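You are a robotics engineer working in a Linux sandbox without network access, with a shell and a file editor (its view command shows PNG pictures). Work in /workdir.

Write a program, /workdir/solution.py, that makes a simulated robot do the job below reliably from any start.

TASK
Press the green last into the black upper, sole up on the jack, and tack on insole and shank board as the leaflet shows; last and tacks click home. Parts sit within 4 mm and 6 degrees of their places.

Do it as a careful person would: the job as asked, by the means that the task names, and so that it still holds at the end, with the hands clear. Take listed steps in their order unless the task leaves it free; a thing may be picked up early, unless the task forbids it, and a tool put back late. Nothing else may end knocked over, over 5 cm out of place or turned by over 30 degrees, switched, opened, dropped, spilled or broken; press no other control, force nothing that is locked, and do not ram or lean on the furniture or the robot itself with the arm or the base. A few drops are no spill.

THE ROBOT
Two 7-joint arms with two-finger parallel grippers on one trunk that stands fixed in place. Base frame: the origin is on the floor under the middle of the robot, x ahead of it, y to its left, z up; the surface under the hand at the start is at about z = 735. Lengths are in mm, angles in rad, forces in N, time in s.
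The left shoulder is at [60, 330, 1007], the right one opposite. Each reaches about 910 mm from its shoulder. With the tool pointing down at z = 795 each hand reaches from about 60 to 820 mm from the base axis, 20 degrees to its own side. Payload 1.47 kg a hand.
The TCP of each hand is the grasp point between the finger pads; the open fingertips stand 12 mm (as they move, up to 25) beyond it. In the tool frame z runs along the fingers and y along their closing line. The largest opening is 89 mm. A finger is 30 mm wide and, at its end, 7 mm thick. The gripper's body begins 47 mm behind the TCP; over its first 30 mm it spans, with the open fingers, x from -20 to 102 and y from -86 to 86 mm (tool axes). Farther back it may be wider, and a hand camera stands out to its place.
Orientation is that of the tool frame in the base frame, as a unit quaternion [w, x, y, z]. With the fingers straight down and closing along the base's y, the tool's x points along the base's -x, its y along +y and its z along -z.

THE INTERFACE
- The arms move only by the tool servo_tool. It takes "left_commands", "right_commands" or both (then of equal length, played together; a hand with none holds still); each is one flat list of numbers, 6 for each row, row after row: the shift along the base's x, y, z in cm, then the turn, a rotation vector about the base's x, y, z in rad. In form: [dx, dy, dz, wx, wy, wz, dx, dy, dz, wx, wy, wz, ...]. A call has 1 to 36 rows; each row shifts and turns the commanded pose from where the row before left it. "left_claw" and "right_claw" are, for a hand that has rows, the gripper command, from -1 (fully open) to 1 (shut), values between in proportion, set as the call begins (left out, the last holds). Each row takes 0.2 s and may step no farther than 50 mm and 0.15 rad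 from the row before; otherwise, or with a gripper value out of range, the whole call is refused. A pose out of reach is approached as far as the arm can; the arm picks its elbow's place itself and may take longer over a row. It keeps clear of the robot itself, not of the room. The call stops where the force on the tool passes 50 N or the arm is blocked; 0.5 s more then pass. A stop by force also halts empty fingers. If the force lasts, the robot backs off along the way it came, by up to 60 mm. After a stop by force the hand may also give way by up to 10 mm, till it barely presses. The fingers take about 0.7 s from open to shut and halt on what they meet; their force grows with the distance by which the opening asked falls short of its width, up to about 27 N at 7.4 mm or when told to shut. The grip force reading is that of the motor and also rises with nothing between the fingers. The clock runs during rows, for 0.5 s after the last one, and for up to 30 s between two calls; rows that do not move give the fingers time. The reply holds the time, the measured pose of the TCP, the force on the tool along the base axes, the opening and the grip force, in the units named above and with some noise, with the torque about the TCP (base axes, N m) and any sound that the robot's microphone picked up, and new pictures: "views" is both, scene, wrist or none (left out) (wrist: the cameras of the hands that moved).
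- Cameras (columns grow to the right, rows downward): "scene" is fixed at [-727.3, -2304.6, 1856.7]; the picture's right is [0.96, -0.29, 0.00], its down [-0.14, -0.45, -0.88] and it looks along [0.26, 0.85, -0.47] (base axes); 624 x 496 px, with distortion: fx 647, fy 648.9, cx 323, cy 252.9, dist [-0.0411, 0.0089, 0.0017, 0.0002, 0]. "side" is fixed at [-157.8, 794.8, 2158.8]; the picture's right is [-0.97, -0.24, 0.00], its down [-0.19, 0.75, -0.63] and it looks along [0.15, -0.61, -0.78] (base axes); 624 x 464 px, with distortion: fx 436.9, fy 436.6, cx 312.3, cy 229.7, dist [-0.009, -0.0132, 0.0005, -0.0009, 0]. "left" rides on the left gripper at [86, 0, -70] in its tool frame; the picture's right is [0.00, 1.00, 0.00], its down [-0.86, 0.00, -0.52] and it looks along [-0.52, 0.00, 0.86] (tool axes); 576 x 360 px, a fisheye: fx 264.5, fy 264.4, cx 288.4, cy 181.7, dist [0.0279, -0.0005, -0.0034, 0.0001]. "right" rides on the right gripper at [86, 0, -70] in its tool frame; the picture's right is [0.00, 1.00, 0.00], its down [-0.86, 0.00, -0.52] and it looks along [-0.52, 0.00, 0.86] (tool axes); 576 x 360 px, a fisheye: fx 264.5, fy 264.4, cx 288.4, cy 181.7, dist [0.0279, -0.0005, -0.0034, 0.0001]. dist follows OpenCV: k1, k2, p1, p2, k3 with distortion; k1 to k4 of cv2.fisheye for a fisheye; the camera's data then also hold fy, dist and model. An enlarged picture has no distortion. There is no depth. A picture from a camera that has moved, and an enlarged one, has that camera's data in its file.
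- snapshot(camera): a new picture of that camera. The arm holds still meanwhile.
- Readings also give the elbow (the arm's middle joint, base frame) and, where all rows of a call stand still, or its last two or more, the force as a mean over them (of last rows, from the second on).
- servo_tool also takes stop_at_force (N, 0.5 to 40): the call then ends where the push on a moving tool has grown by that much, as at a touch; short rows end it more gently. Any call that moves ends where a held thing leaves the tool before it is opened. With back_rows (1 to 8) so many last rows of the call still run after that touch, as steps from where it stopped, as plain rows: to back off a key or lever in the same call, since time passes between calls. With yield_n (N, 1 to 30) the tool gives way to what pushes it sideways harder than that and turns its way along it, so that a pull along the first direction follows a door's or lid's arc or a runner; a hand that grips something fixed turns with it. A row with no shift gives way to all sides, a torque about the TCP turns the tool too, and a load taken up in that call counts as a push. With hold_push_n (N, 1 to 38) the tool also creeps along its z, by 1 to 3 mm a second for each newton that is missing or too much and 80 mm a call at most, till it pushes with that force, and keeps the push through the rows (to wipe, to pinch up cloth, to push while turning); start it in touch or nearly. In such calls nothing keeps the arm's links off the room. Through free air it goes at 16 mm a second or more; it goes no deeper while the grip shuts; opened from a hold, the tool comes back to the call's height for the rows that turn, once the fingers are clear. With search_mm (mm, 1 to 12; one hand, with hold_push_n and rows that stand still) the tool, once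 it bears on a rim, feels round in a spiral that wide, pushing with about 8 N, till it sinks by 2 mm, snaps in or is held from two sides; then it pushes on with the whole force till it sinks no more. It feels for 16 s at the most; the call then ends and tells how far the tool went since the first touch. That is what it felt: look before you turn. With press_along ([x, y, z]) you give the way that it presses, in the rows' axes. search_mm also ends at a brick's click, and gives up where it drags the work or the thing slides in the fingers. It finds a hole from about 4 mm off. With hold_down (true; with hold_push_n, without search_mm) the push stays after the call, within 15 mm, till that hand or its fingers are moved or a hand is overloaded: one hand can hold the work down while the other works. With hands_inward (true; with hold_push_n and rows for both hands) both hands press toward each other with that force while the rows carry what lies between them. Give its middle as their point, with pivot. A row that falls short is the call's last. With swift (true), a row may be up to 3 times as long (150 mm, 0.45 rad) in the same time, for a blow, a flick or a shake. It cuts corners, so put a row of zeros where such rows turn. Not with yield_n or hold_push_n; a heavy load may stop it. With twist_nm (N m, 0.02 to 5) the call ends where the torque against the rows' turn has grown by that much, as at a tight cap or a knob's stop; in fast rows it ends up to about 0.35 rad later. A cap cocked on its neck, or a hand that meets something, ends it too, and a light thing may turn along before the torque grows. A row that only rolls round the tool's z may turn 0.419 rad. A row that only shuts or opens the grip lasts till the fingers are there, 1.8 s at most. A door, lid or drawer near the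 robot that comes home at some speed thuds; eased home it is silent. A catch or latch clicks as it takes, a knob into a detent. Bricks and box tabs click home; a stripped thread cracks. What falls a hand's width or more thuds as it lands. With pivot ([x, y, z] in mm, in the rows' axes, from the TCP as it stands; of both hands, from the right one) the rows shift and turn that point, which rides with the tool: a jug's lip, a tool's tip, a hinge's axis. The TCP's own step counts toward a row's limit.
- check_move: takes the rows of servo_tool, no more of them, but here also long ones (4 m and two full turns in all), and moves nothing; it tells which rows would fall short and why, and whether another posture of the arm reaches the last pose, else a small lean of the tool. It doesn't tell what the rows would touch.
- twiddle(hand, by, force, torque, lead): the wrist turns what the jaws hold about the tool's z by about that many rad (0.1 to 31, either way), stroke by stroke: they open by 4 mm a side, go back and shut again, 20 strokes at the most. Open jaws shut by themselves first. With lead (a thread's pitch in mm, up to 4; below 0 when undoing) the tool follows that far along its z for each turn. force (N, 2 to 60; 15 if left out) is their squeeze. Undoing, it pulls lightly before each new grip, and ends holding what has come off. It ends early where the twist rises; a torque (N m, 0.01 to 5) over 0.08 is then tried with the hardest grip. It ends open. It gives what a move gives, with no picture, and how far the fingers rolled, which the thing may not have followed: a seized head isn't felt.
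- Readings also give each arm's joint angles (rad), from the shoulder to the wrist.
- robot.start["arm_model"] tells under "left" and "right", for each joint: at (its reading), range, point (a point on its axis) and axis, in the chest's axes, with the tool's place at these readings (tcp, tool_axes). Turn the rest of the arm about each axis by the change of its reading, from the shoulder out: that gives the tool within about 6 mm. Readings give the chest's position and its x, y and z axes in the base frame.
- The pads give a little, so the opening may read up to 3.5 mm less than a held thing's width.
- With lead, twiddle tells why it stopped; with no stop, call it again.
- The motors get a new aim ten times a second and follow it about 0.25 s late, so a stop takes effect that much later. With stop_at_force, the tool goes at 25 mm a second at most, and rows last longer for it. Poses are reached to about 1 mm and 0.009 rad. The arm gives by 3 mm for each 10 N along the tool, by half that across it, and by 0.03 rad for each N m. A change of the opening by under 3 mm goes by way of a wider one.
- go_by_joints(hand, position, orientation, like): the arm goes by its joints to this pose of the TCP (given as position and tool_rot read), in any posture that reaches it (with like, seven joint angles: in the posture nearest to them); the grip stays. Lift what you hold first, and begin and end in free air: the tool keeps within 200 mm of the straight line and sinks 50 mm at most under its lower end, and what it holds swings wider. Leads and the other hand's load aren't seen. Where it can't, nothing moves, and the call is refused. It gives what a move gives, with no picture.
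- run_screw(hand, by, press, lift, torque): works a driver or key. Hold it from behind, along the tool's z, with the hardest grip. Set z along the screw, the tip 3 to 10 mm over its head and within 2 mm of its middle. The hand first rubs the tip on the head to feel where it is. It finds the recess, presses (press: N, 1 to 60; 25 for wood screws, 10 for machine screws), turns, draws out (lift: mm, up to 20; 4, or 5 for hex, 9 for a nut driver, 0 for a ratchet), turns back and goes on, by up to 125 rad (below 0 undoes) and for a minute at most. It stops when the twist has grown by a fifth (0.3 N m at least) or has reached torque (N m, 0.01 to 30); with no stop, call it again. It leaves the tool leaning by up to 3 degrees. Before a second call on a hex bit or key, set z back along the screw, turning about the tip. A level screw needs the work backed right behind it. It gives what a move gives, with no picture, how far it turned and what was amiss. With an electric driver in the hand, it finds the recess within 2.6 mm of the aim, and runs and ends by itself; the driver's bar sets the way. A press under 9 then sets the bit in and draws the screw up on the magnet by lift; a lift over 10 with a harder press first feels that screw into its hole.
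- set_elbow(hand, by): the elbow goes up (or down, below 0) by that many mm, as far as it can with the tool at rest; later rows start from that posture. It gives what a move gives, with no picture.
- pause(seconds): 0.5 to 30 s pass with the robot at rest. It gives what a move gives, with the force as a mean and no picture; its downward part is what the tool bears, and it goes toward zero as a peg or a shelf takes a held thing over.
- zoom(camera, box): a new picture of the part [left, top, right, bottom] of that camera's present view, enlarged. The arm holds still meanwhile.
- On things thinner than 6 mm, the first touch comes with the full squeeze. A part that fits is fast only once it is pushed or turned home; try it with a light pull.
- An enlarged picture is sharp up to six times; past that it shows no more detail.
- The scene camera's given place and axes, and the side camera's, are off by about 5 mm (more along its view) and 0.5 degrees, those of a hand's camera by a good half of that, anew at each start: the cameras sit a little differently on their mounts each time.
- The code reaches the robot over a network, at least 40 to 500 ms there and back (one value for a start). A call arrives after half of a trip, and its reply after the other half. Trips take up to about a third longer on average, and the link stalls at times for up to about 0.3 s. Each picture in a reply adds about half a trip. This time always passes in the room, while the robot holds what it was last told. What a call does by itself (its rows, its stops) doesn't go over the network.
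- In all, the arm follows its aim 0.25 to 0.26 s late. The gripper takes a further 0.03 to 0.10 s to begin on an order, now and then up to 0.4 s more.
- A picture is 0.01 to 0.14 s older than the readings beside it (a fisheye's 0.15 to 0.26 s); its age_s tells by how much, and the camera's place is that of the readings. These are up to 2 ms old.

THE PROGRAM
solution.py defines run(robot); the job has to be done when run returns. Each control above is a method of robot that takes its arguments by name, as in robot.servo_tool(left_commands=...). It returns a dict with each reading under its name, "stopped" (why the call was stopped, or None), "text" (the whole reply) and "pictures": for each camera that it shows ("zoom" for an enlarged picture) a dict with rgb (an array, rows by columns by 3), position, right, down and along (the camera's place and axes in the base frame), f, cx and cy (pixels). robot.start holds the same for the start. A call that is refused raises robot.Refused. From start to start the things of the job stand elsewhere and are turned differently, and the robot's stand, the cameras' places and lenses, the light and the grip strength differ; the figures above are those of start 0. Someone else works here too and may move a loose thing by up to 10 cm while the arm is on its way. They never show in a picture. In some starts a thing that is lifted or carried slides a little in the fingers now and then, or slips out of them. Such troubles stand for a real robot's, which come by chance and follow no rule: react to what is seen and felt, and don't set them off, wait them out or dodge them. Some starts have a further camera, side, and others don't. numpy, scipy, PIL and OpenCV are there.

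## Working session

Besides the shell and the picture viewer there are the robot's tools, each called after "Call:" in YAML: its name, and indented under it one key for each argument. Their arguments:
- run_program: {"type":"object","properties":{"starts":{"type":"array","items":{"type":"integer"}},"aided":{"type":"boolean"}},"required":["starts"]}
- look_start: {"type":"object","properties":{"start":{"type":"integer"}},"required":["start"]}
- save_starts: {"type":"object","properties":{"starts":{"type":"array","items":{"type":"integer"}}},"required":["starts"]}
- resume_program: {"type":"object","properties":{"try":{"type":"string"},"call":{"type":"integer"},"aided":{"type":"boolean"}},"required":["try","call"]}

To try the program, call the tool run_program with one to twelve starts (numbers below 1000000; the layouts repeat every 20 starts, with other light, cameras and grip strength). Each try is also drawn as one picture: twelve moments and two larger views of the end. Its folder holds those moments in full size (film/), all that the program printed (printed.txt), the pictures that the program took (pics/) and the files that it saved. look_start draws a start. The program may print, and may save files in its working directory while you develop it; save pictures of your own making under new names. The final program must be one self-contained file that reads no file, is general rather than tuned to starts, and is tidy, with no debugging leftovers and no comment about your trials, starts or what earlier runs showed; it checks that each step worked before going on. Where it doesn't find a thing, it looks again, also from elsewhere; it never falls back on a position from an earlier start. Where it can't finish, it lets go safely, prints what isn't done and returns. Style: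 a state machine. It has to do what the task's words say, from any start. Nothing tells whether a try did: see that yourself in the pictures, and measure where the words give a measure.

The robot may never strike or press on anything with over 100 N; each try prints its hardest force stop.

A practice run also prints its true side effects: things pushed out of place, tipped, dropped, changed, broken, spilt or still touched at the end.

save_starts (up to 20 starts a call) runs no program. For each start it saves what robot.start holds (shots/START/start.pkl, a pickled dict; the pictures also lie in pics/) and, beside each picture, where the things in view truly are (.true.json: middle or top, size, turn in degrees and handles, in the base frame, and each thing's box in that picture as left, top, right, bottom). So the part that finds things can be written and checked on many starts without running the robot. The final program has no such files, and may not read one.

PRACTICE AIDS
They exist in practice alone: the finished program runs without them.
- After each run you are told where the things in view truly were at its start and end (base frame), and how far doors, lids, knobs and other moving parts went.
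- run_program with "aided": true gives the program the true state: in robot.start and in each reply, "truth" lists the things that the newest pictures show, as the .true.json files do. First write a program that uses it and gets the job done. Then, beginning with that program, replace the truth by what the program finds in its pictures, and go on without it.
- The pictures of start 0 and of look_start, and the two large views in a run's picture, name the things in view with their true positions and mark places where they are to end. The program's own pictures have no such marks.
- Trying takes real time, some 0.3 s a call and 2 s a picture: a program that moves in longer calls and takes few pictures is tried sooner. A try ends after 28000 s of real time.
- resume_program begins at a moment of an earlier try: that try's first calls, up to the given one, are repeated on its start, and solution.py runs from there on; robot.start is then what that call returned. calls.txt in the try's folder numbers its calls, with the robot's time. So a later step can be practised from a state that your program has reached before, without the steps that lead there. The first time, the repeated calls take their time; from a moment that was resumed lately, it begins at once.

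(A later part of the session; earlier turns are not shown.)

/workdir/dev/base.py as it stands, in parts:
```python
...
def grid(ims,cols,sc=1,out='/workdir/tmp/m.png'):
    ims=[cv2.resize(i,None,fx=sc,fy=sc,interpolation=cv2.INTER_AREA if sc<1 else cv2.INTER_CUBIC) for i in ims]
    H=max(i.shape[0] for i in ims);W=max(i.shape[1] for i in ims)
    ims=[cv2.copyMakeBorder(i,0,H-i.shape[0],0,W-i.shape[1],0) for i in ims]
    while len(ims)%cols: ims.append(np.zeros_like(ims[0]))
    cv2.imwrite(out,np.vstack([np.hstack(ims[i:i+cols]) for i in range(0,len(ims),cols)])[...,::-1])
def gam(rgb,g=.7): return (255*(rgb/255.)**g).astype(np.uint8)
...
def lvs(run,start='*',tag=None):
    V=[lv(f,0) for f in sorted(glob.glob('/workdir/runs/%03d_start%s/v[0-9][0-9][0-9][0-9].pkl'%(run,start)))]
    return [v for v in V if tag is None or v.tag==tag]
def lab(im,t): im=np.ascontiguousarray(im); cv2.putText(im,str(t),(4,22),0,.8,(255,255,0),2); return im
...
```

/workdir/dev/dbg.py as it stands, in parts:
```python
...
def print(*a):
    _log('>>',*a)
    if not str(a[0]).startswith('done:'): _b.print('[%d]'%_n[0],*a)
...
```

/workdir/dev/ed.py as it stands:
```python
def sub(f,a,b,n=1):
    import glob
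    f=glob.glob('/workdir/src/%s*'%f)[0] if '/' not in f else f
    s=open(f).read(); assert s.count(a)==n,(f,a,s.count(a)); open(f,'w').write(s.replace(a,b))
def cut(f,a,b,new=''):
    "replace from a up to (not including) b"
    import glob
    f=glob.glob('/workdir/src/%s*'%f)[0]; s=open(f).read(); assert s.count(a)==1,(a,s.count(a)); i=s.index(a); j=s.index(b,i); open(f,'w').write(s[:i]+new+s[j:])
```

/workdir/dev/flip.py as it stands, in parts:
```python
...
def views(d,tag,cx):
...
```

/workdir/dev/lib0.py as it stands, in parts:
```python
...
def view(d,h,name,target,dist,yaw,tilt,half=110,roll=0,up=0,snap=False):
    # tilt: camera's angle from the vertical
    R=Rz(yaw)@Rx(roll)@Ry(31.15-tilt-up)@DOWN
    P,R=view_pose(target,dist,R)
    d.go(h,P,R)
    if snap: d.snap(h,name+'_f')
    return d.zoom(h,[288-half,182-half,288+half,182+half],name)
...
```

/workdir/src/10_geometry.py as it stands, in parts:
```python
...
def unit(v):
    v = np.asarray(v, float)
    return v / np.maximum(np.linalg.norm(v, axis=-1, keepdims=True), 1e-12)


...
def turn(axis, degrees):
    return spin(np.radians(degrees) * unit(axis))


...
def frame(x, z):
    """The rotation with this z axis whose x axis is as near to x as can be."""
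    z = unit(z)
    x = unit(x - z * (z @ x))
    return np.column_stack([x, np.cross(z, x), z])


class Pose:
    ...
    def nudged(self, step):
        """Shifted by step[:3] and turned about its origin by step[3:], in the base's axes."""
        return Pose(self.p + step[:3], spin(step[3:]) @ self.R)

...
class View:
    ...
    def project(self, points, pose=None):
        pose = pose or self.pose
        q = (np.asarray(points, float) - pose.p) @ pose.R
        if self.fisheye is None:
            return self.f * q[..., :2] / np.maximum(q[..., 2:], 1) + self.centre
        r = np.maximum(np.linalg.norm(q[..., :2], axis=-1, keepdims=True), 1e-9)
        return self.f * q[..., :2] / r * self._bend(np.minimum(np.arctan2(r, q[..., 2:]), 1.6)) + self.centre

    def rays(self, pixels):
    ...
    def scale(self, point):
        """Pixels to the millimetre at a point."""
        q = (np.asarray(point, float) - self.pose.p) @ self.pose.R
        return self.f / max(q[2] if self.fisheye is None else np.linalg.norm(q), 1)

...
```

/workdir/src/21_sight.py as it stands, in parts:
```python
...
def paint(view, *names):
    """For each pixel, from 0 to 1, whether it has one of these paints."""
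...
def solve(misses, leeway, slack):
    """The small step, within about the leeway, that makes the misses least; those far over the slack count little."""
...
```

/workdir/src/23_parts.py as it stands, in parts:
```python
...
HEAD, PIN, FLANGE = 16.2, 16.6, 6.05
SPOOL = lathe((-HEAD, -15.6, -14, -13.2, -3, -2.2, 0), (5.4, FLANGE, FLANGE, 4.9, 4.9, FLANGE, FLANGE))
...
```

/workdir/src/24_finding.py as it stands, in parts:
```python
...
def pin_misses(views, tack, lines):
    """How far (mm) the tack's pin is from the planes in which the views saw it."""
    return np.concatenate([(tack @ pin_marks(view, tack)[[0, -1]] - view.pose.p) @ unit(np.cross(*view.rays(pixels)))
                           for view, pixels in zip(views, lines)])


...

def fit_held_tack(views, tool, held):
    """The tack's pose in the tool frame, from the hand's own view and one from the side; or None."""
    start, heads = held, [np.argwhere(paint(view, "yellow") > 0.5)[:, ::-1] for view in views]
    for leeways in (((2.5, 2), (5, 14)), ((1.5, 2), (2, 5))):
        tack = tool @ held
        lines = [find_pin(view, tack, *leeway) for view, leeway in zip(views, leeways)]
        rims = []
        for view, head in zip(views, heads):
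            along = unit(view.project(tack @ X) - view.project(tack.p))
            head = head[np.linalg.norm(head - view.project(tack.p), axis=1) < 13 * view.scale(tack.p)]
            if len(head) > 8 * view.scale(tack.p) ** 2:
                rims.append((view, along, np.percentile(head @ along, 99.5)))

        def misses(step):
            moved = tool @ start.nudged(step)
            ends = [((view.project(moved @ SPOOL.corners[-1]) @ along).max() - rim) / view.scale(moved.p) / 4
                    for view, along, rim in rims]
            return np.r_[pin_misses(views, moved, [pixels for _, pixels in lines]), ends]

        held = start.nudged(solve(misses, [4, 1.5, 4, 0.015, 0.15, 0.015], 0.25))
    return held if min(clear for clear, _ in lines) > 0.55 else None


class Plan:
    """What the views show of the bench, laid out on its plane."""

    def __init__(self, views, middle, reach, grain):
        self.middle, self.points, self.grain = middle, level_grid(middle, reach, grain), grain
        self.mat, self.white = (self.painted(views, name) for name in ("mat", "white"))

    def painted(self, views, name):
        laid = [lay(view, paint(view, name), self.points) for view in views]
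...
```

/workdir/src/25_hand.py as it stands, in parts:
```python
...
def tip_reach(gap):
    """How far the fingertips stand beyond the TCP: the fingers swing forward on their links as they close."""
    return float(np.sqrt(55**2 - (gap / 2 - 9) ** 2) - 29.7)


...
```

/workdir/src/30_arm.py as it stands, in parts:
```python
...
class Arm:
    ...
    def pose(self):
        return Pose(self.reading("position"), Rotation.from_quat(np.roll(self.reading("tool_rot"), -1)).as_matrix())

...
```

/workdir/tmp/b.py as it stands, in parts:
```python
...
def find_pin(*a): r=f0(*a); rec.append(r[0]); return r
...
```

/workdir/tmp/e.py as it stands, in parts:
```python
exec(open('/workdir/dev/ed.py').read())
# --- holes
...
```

```bash
cd /workdir; python - <<'E'
exec(open('/workdir/dev/base.py').read())
V=lvs(25,1,'DRIVE_TACK')[-4:]+lvs(25,3,'DRIVE_TACK')[-10:]
V=V[:4]+V[4:6]+V[-2:]
grid([lab(gam(v.rgb,.8),'%d %s'%(v.n,v.arm[0])) for v in V],4,.6)
E
grep -h "fit_held" runs/025_start*/log.txt | awk '{for(i=1;i<=NF;i++) if($i=="tool") {print $(i+1),$(i+2),$(i+3),$(i+4),$(i+5),$(i+6),$(i+7)}}' | tr '\n' ';'
```

```text
[-33.2 0.6 19.6] askew 1.0  ;[-33.1 -0.1 19.6] askew 1.6  ;[-34.4 -0.8 17.4] askew 0.3  ;[-34.2 -1.3 17.6] askew 1.9  ;[-33.7 0.2 19.5] askew 1.2  ;[-34.3 -1. 17.8] askew 2.8  ;[-34. -1.7 18.1] askew 1.9  ;[-34. -1.7 18.2] askew 2.1  ;[-35.3 0.7 18. ] askew 1.6 ;[-35.4 0.7 18.7] askew 1.9  ;[-33.9 -0.6 18.5] askew 0.3  ;[-33.7 -0.6 18.3] askew 0.5  ;[-33.6 -0.5 18.2] askew 0.5  ;[-33.9 -0.4 18.5] askew 1.5  ;[-33.9 -0.4 18.7] askew 1.5  ;[-34.1 -0.5 18.8] askew 2.1  ;[-34.1 -0.4 18.9] askew 1.1  ;[-35.2 2.3 18.9] askew 0.7  ;[-35.3 2.2 19. ] askew 0.6 ;[-35.5 2.3 19.1] askew 0.4  ;[-34.6 2.4 18. ] askew 1.0 ;[-34.6 2.3 18.3] askew 0.7  ;[-34.7 2.4 18.4] askew 1.6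  ;[-34.6 1.5 18.2] askew 0.5  ;[-34.5 1.3 18.7] askew 0.4  ;[-34.7 1.3 18.4] askew 0.9  ;[-33.1 -0.6 20. ] askew 0.2 ;[-33.1 -0.2 19.9] askew 0.8  ;[-32.3 0.7 19.7] askew 1.9  ;[-32. 0.7 19.8] askew 1.8  ;[-33.2 0. 20. ] askew 0.5 ;[-33.2 0.7 19.7] askew 1.0  ;[-33.1 0.6 19.8] askew 0.2  ;
```

View /workdir/tmp/m.png

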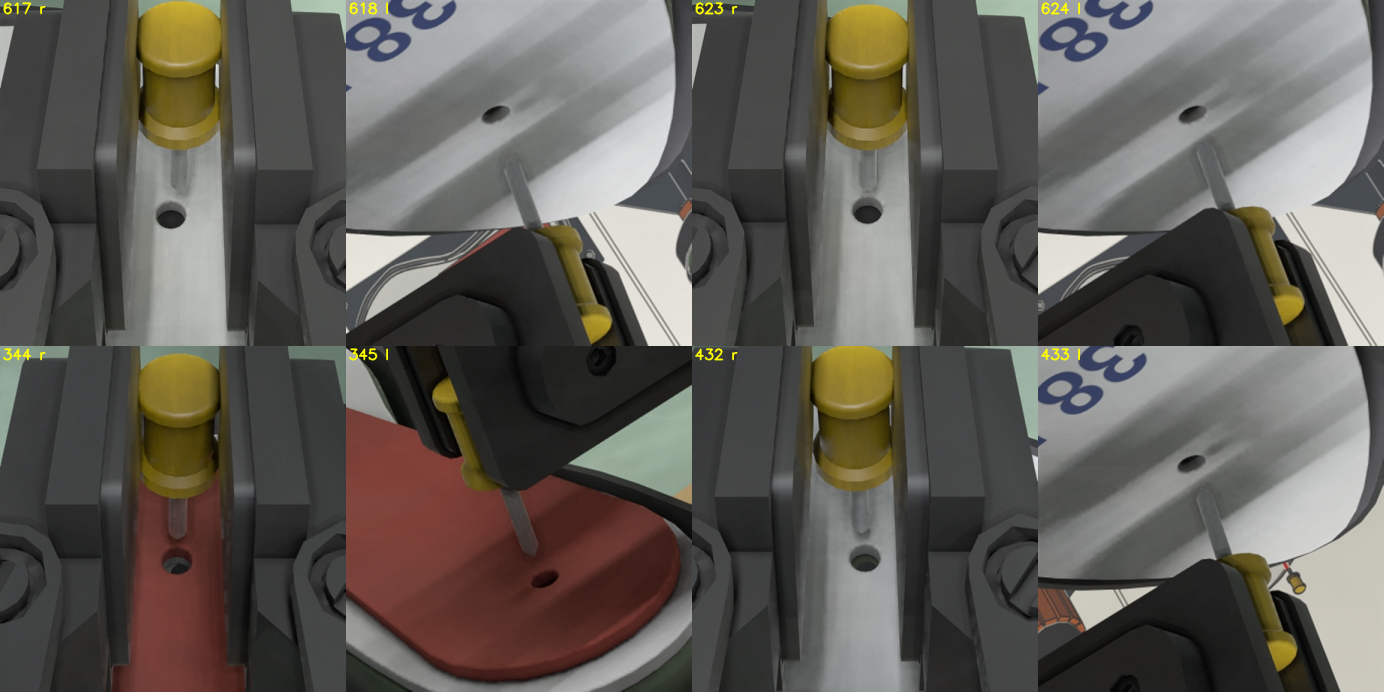

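```bash
cd /workdir; cat > tmp/a3.py <<'E'
exec(open('/workdir/dev/base.py').read())
def head_line(view,tack):
    "two pixels on the axis of the head, from its sides"
    ends=view.project(tack@np.outer([-HEAD,0],X)); along=unit(ends[1]-ends[0]); across=along[::-1]*[1,-1]; sc=view.scale(tack.p)
    px=np.argwhere(paint(view,'yellow')>0.5)[:,::-1]-ends[0]
    a,c=px@along/sc,px@across/sc; L=np.linalg.norm(ends[1]-ends[0])/sc
    out=[]
    for lo,hi in((-8,L*.3),(L*.75,L+8)):
        k=(a>lo)&(a<hi)&(abs(c)<10)
        out.append(ends[0]+px[k].mean(0))
    return np.array(out)
for s in (1,2,3,4,5,6,8,9,11):
    V=lvs(25,s,'DRIVE_TACK')
    for a,b in zip(V[::2],V[1::2]):
        tool=Pose(*a.tools[a.arm][:2]); up=tool.R[2,2]<-.7
        if up: continue
        held=Pose([-17.5,0,18.5],turn(Y,180))
        f=fit_held_tack.__code__
        h=fit_held_tack([a,b],tool,held)
        t=tool@(h or held)
        cl,pl=find_pin(a,t,2.5,2); hl=head_line(a,t)
        def lat(px,x): n=unit(np.cross(*a.rays(px))); return (t@(x*X)-a.pose.p)@n
        tr=min(a.truth['insole tack'],key=lambda k:np.linalg.norm(k['centre']-t.p))
        print(s,a.n,'ok' if h else '--','clear %.2f'%cl,'pin lat@10 %.2f'%lat(pl,10),'head lat@-14 %.2f @-2 %.2f @16 %.2f'%(lat(hl,-14),lat(hl,-2),lat(hl,16)),'y %.1f'%(h or held).p[1],'truth-fit',(tr['centre']-t@(0.2*X)).round(1))
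E
python tmp/a3.py
```

```text
1 391 ok clear 1.50 pin lat@10 0.04 head lat@-14 -0.26 @-2 -0.14 @16 0.03 y 0.6 truth-fit [-0.5  0.8 -0.9]
1 398 ok clear 1.45 pin lat@10 -0.67 head lat@-14 -0.28 @-2 -0.19 @16 -0.06 y 0.6 truth-fit [-0.3  0.9 -0.4]
1 463 ok clear 1.50 pin lat@10 0.05 head lat@-14 1.06 @-2 0.78 @16 0.35 y -0.9 truth-fit [ 0.3  0.8 -1.3]
1 470 ok clear 1.45 pin lat@10 0.03 head lat@-14 1.36 @-2 1.02 @16 0.50 y -1.2 truth-fit [ 0.3  0.5 -1.1]
1 617 ok clear 0.59 pin lat@10 -0.00 head lat@-14 0.03 @-2 0.32 @16 0.76 y 0.3 truth-fit [-0.6  0.  -0.4]
1 623 ok clear 0.57 pin lat@10 -0.09 head lat@-14 2.02 @-2 2.23 @16 2.55 y -1.8 truth-fit [ 1.8 -0.7 -1.5]
2 368 ok clear 1.50 pin lat@10 0.04 head lat@-14 0.50 @-2 0.52 @16 0.55 y -0.5 truth-fit [-0.4  0.4 -0.8]
2 374 ok clear 1.49 pin lat@10 0.05 head lat@-14 0.50 @-2 0.48 @16 0.46 y -0.5 truth-fit [-0.2  0.2 -1.3]
2 380 ok clear 1.47 pin lat@10 0.04 head lat@-14 0.47 @-2 0.46 @16 0.46 y -0.5 truth-fit [ 0.3  0.1 -1.2]
3 299 ok clear 1.47 pin lat@10 0.05 head lat@-14 0.54 @-2 0.65 @16 0.80 y -0.3 truth-fit [-0.3  0.8 -0.3]
3 305 ok clear 1.49 pin lat@10 0.04 head lat@-14 0.49 @-2 0.55 @16 0.63 y -0.3 truth-fit [-0.3  0.2 -1. ]
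3 339 ok clear 1.40 pin lat@10 0.04 head lat@-14 0.71 @-2 0.46 @16 0.08 y -0.5 truth-fit [ 0.6 -0.7 -0.8]
3 344 ok clear 1.40 pin lat@10 0.04 head lat@-14 0.52 @-2 0.20 @16 -0.28 y -0.4 truth-fit [ 0.6 -0.5 -0.7]
3 378 -- clear 0.50 pin lat@10 0.76 head lat@-14 0.25 @-2 0.44 @16 0.72 y 0.0 truth-fit [ 0.1  0.9 -0.7]
3 419 ok clear 0.57 pin lat@10 0.02 head lat@-14 -1.81 @-2 -1.34 @16 -0.65 y 2.3 truth-fit [-1.6  0.5 -0.1]
3 426 ok clear 0.59 pin lat@10 0.02 head lat@-14 -1.69 @-2 -1.32 @16 -0.76 y 2.2 truth-fit [-1.6  0.1 -0.3]
3 432 ok clear 0.57 pin lat@10 0.04 head lat@-14 -1.65 @-2 -1.15 @16 -0.41 y 2.2 truth-fit [-1.6  0.8 -0.3]
4 309 ok clear 1.50 pin lat@10 0.09 head lat@-14 -1.11 @-2 -0.72 @16 -0.14 y 2.3 truth-fit [-1.   0.3 -0.9]
4 316 ok clear 1.48 pin lat@10 0.00 head lat@-14 -1.21 @-2 -0.76 @16 -0.10 y 2.3 truth-fit [-1.   1.1 -1. ]
4 320 ok clear 1.49 pin lat@10 0.02 head lat@-14 -1.15 @-2 -0.65 @16 0.08 y 2.3 truth-fit [-1.4  1.  -0.9]
4 359 ok clear 1.45 pin lat@10 0.15 head lat@-14 -0.34 @-2 -0.04 @16 0.42 y 1.4 truth-fit [-1.1 -0.  -0.2]
4 366 ok clear 1.41 pin lat@10 0.05 head lat@-14 -0.25 @-2 0.01 @16 0.40 y 1.2 truth-fit [-1.4  0.7 -0.8]
4 372 ok clear 1.42 pin lat@10 0.05 head lat@-14 -0.28 @-2 0.11 @16 0.68 y 1.3 truth-fit [-0.8  0.5 -1. ]
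6 332 ok clear 1.49 pin lat@10 0.04 head lat@-14 0.22 @-2 0.42 @16 0.71 y -0.5 truth-fit [ 0.7 -0.5 -0.6]
6 337 ok clear 1.48 pin lat@10 0.04 head lat@-14 -0.09 @-2 0.13 @16 0.46 y -0.1 truth-fit [-0.1 -0.1 -1.4]
8 341 ok clear 1.50 pin lat@10 -0.00 head lat@-14 -0.36 @-2 -0.28 @16 -0.17 y 0.7 truth-fit [-1.   0.1 -0.4]
8 347 ok clear 1.47 pin lat@10 -0.00 head lat@-14 -0.41 @-2 -0.29 @16 -0.11 y 0.8 truth-fit [-0.7 -0.4 -0.7]
9 312 ok clear 1.47 pin lat@10 0.04 head lat@-14 -0.31 @-2 -0.05 @16 0.34 y 0.7 truth-fit [-0.6  0.5 -0.4]
9 318 ok clear 1.42 pin lat@10 0.04 head lat@-14 0.25 @-2 0.63 @16 1.20 y 0.1 truth-fit [ 0.   0.2 -0.4]
9 324 ok clear 1.42 pin lat@10 -0.00 head lat@-14 -0.16 @-2 0.13 @16 0.55 y 0.6 truth-fit [-0.5  0.5 -0.1]
11 354 ok clear 1.52 pin lat@10 0.03 head lat@-14 1.42 @-2 1.35 @16 1.24 y -0.9 truth-fit [-0.4  0.1 -1.6]
11 361 ok clear 1.50 pin lat@10 0.04 head lat@-14 1.54 @-2 1.47 @16 1.36 y -1.0 truth-fit [ 0.3  0.2 -1.5]
11 367 ok clear 1.49 pin lat@10 0.54 head lat@-14 1.91 @-2 1.77 @16 1.56 y -1.5 truth-fit [ 0.8 -0.2 -1.4]
11 471 ok clear 1.44 pin lat@10 -0.03 head lat@-14 -0.12 @-2 -0.41 @16 -0.84 y 0.7 truth-fit [ 0.1  0.1 -0.8]
11 476 ok clear 1.47 pin lat@10 0.02 head lat@-14 -0.03 @-2 -0.17 @16 -0.40 y 0.7 truth-fit [-0.1  0.3 -0.8]
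```

```bash
cd /workdir; cat > tmp/e1.py <<'E'
exec(open('/workdir/dev/ed.py').read())
# ---- held tack
cut('24_','def fit_held_tack','class Plan:','''def fit_held_tack(views, tool, held):
    """The tack's pose in the tool frame, from the hand's own view and one from the side; or None."""
    start, yellows = held, [np.argwhere(paint(view, "yellow") > 0.5)[:, ::-1] for view in views]
    for leeways in (((2.5, 2), (5, 14)), ((1.5, 2), (2, 5))):
        tack = tool @ held
        (clear, own), (side_clear, side) = (find_pin(view, tack, *leeway) for view, leeway in zip(views, leeways))
        rims = []
        for view, yellow in zip(views, yellows):
            along, scale = unit(view.project(tack @ X) - view.project(tack.p)), view.scale(tack.p)
            head = yellow[np.linalg.norm(yellow - view.project(tack @ SPOOL.middle), axis=1) < 17 * scale]
            if len(head) > 8 * scale**2:
                top, bottom, rim = np.percentile(head @ along, (40, 60, 99.5))
                rims.append((view, along, rim))
                if view is views[0] and clear < 0.9:  # against a pale ground the head shows the pin's line better
                    own = np.array([head[head @ along < top].mean(0), head[head @ along > bottom].mean(0)])

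        def misses(step):
            moved = tool @ start.nudged(step)
            ends = [((view.project(moved @ SPOOL.corners[-1]) @ along).max() - rim) / view.scale(moved.p) / 4
                    for view, along, rim in rims]
            return np.r_[pin_misses(views, moved, (own, side)), ends]

        held = start.nudged(solve(misses, [4, 1.5, 4, 0.015, 0.15, 0.015], 0.25))
    return held if side_clear > 0.55 and rims else None


''')
E
python tmp/e1.py; cat > tmp/a3.py <<'E'
exec(open('/workdir/dev/base.py').read())
for s in (1,2,3,4,5,6,8,9,11):
    V=lvs(25,s,'DRIVE_TACK'); o=''
    for a,b in zip(V[::2],V[1::2]):
        tool=Pose(*a.tools[a.arm][:2]); up=tool.R[2,2]<-.7
        held=Pose([0,0,tip_reach(12)+2.5],frame(Z,X)) if up else Pose([-17.5,0,18.5],turn(Y,180))
        h=fit_held_tack([a,b],tool,held); t=tool@(h or held)
        tr=min(a.truth['insole tack'],key=lambda k:np.linalg.norm(k['centre']-t.p))
        o+=' | %d%s y%.1f %s'%(a.n,'' if h else '--',(h or held).p[1],(tr['centre']-t@(0.2*X)).round(1))
    print(s,o)
E
python tmp/a3.py
```

```text
1  | 391 y0.6 [-0.5  0.8 -0.9] | 398 y0.6 [-0.3  0.9 -0.5] | 463 y-0.9 [ 0.3  0.8 -1.3] | 470 y-1.2 [ 0.3  0.5 -1.1] | 617 y0.8 [-1.1  0.3 -0.4] | 623 y0.7 [-0.6  0.3 -0.9]
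2  | 368 y-0.5 [-0.4  0.4 -0.8] | 374 y-0.5 [-0.2  0.2 -1.4] | 380 y-0.5 [ 0.3  0.1 -1.3]
3  | 299 y-0.3 [-0.3  0.8 -0.4] | 305 y-0.2 [-0.3  0.2 -1. ] | 339 y-0.5 [ 0.6 -0.7 -0.8] | 344 y-0.4 [ 0.6 -0.5 -0.8] | 378 y0.6 [-0.5  0.4 -0.2] | 419 y1.4 [-0.7  0.2 -0.4] | 426 y1.1 [-0.5 -0.2 -0.7] | 432 y1.6 [-1.   0.6 -0.5]
4  | 309 y2.3 [-1.   0.3 -1. ] | 316 y2.3 [-1.   1.1 -1.1] | 320 y2.3 [-1.4  1.  -0.9] | 359 y1.4 [-1.1 -0.  -0.3] | 366 y1.2 [-1.4  0.7 -0.9] | 372 y1.3 [-0.8  0.5 -1. ]
5 
6  | 332 y-0.5 [ 0.7 -0.5 -0.7] | 337 y-0.1 [-0.1 -0.1 -1.4]
8  | 341 y0.8 [-1.1  0.1 -0.5] | 347 y0.8 [-0.7 -0.4 -0.7]
9  | 312 y0.7 [-0.6  0.4 -0.5] | 318 y0.1 [ 0.1  0.3 -0.6] | 324 y0.6 [-0.5  0.5 -0.1]
11  | 354 y-0.9 [-0.4  0.1 -1.6] | 361 y-1.0 [ 0.3  0.2 -1.6] | 367 y-1.0 [ 0.3 -0.1 -1.3] | 471 y0.7 [ 0.1  0.1 -0.9] | 476 y0.7 [-0.1  0.3 -0.9]
```

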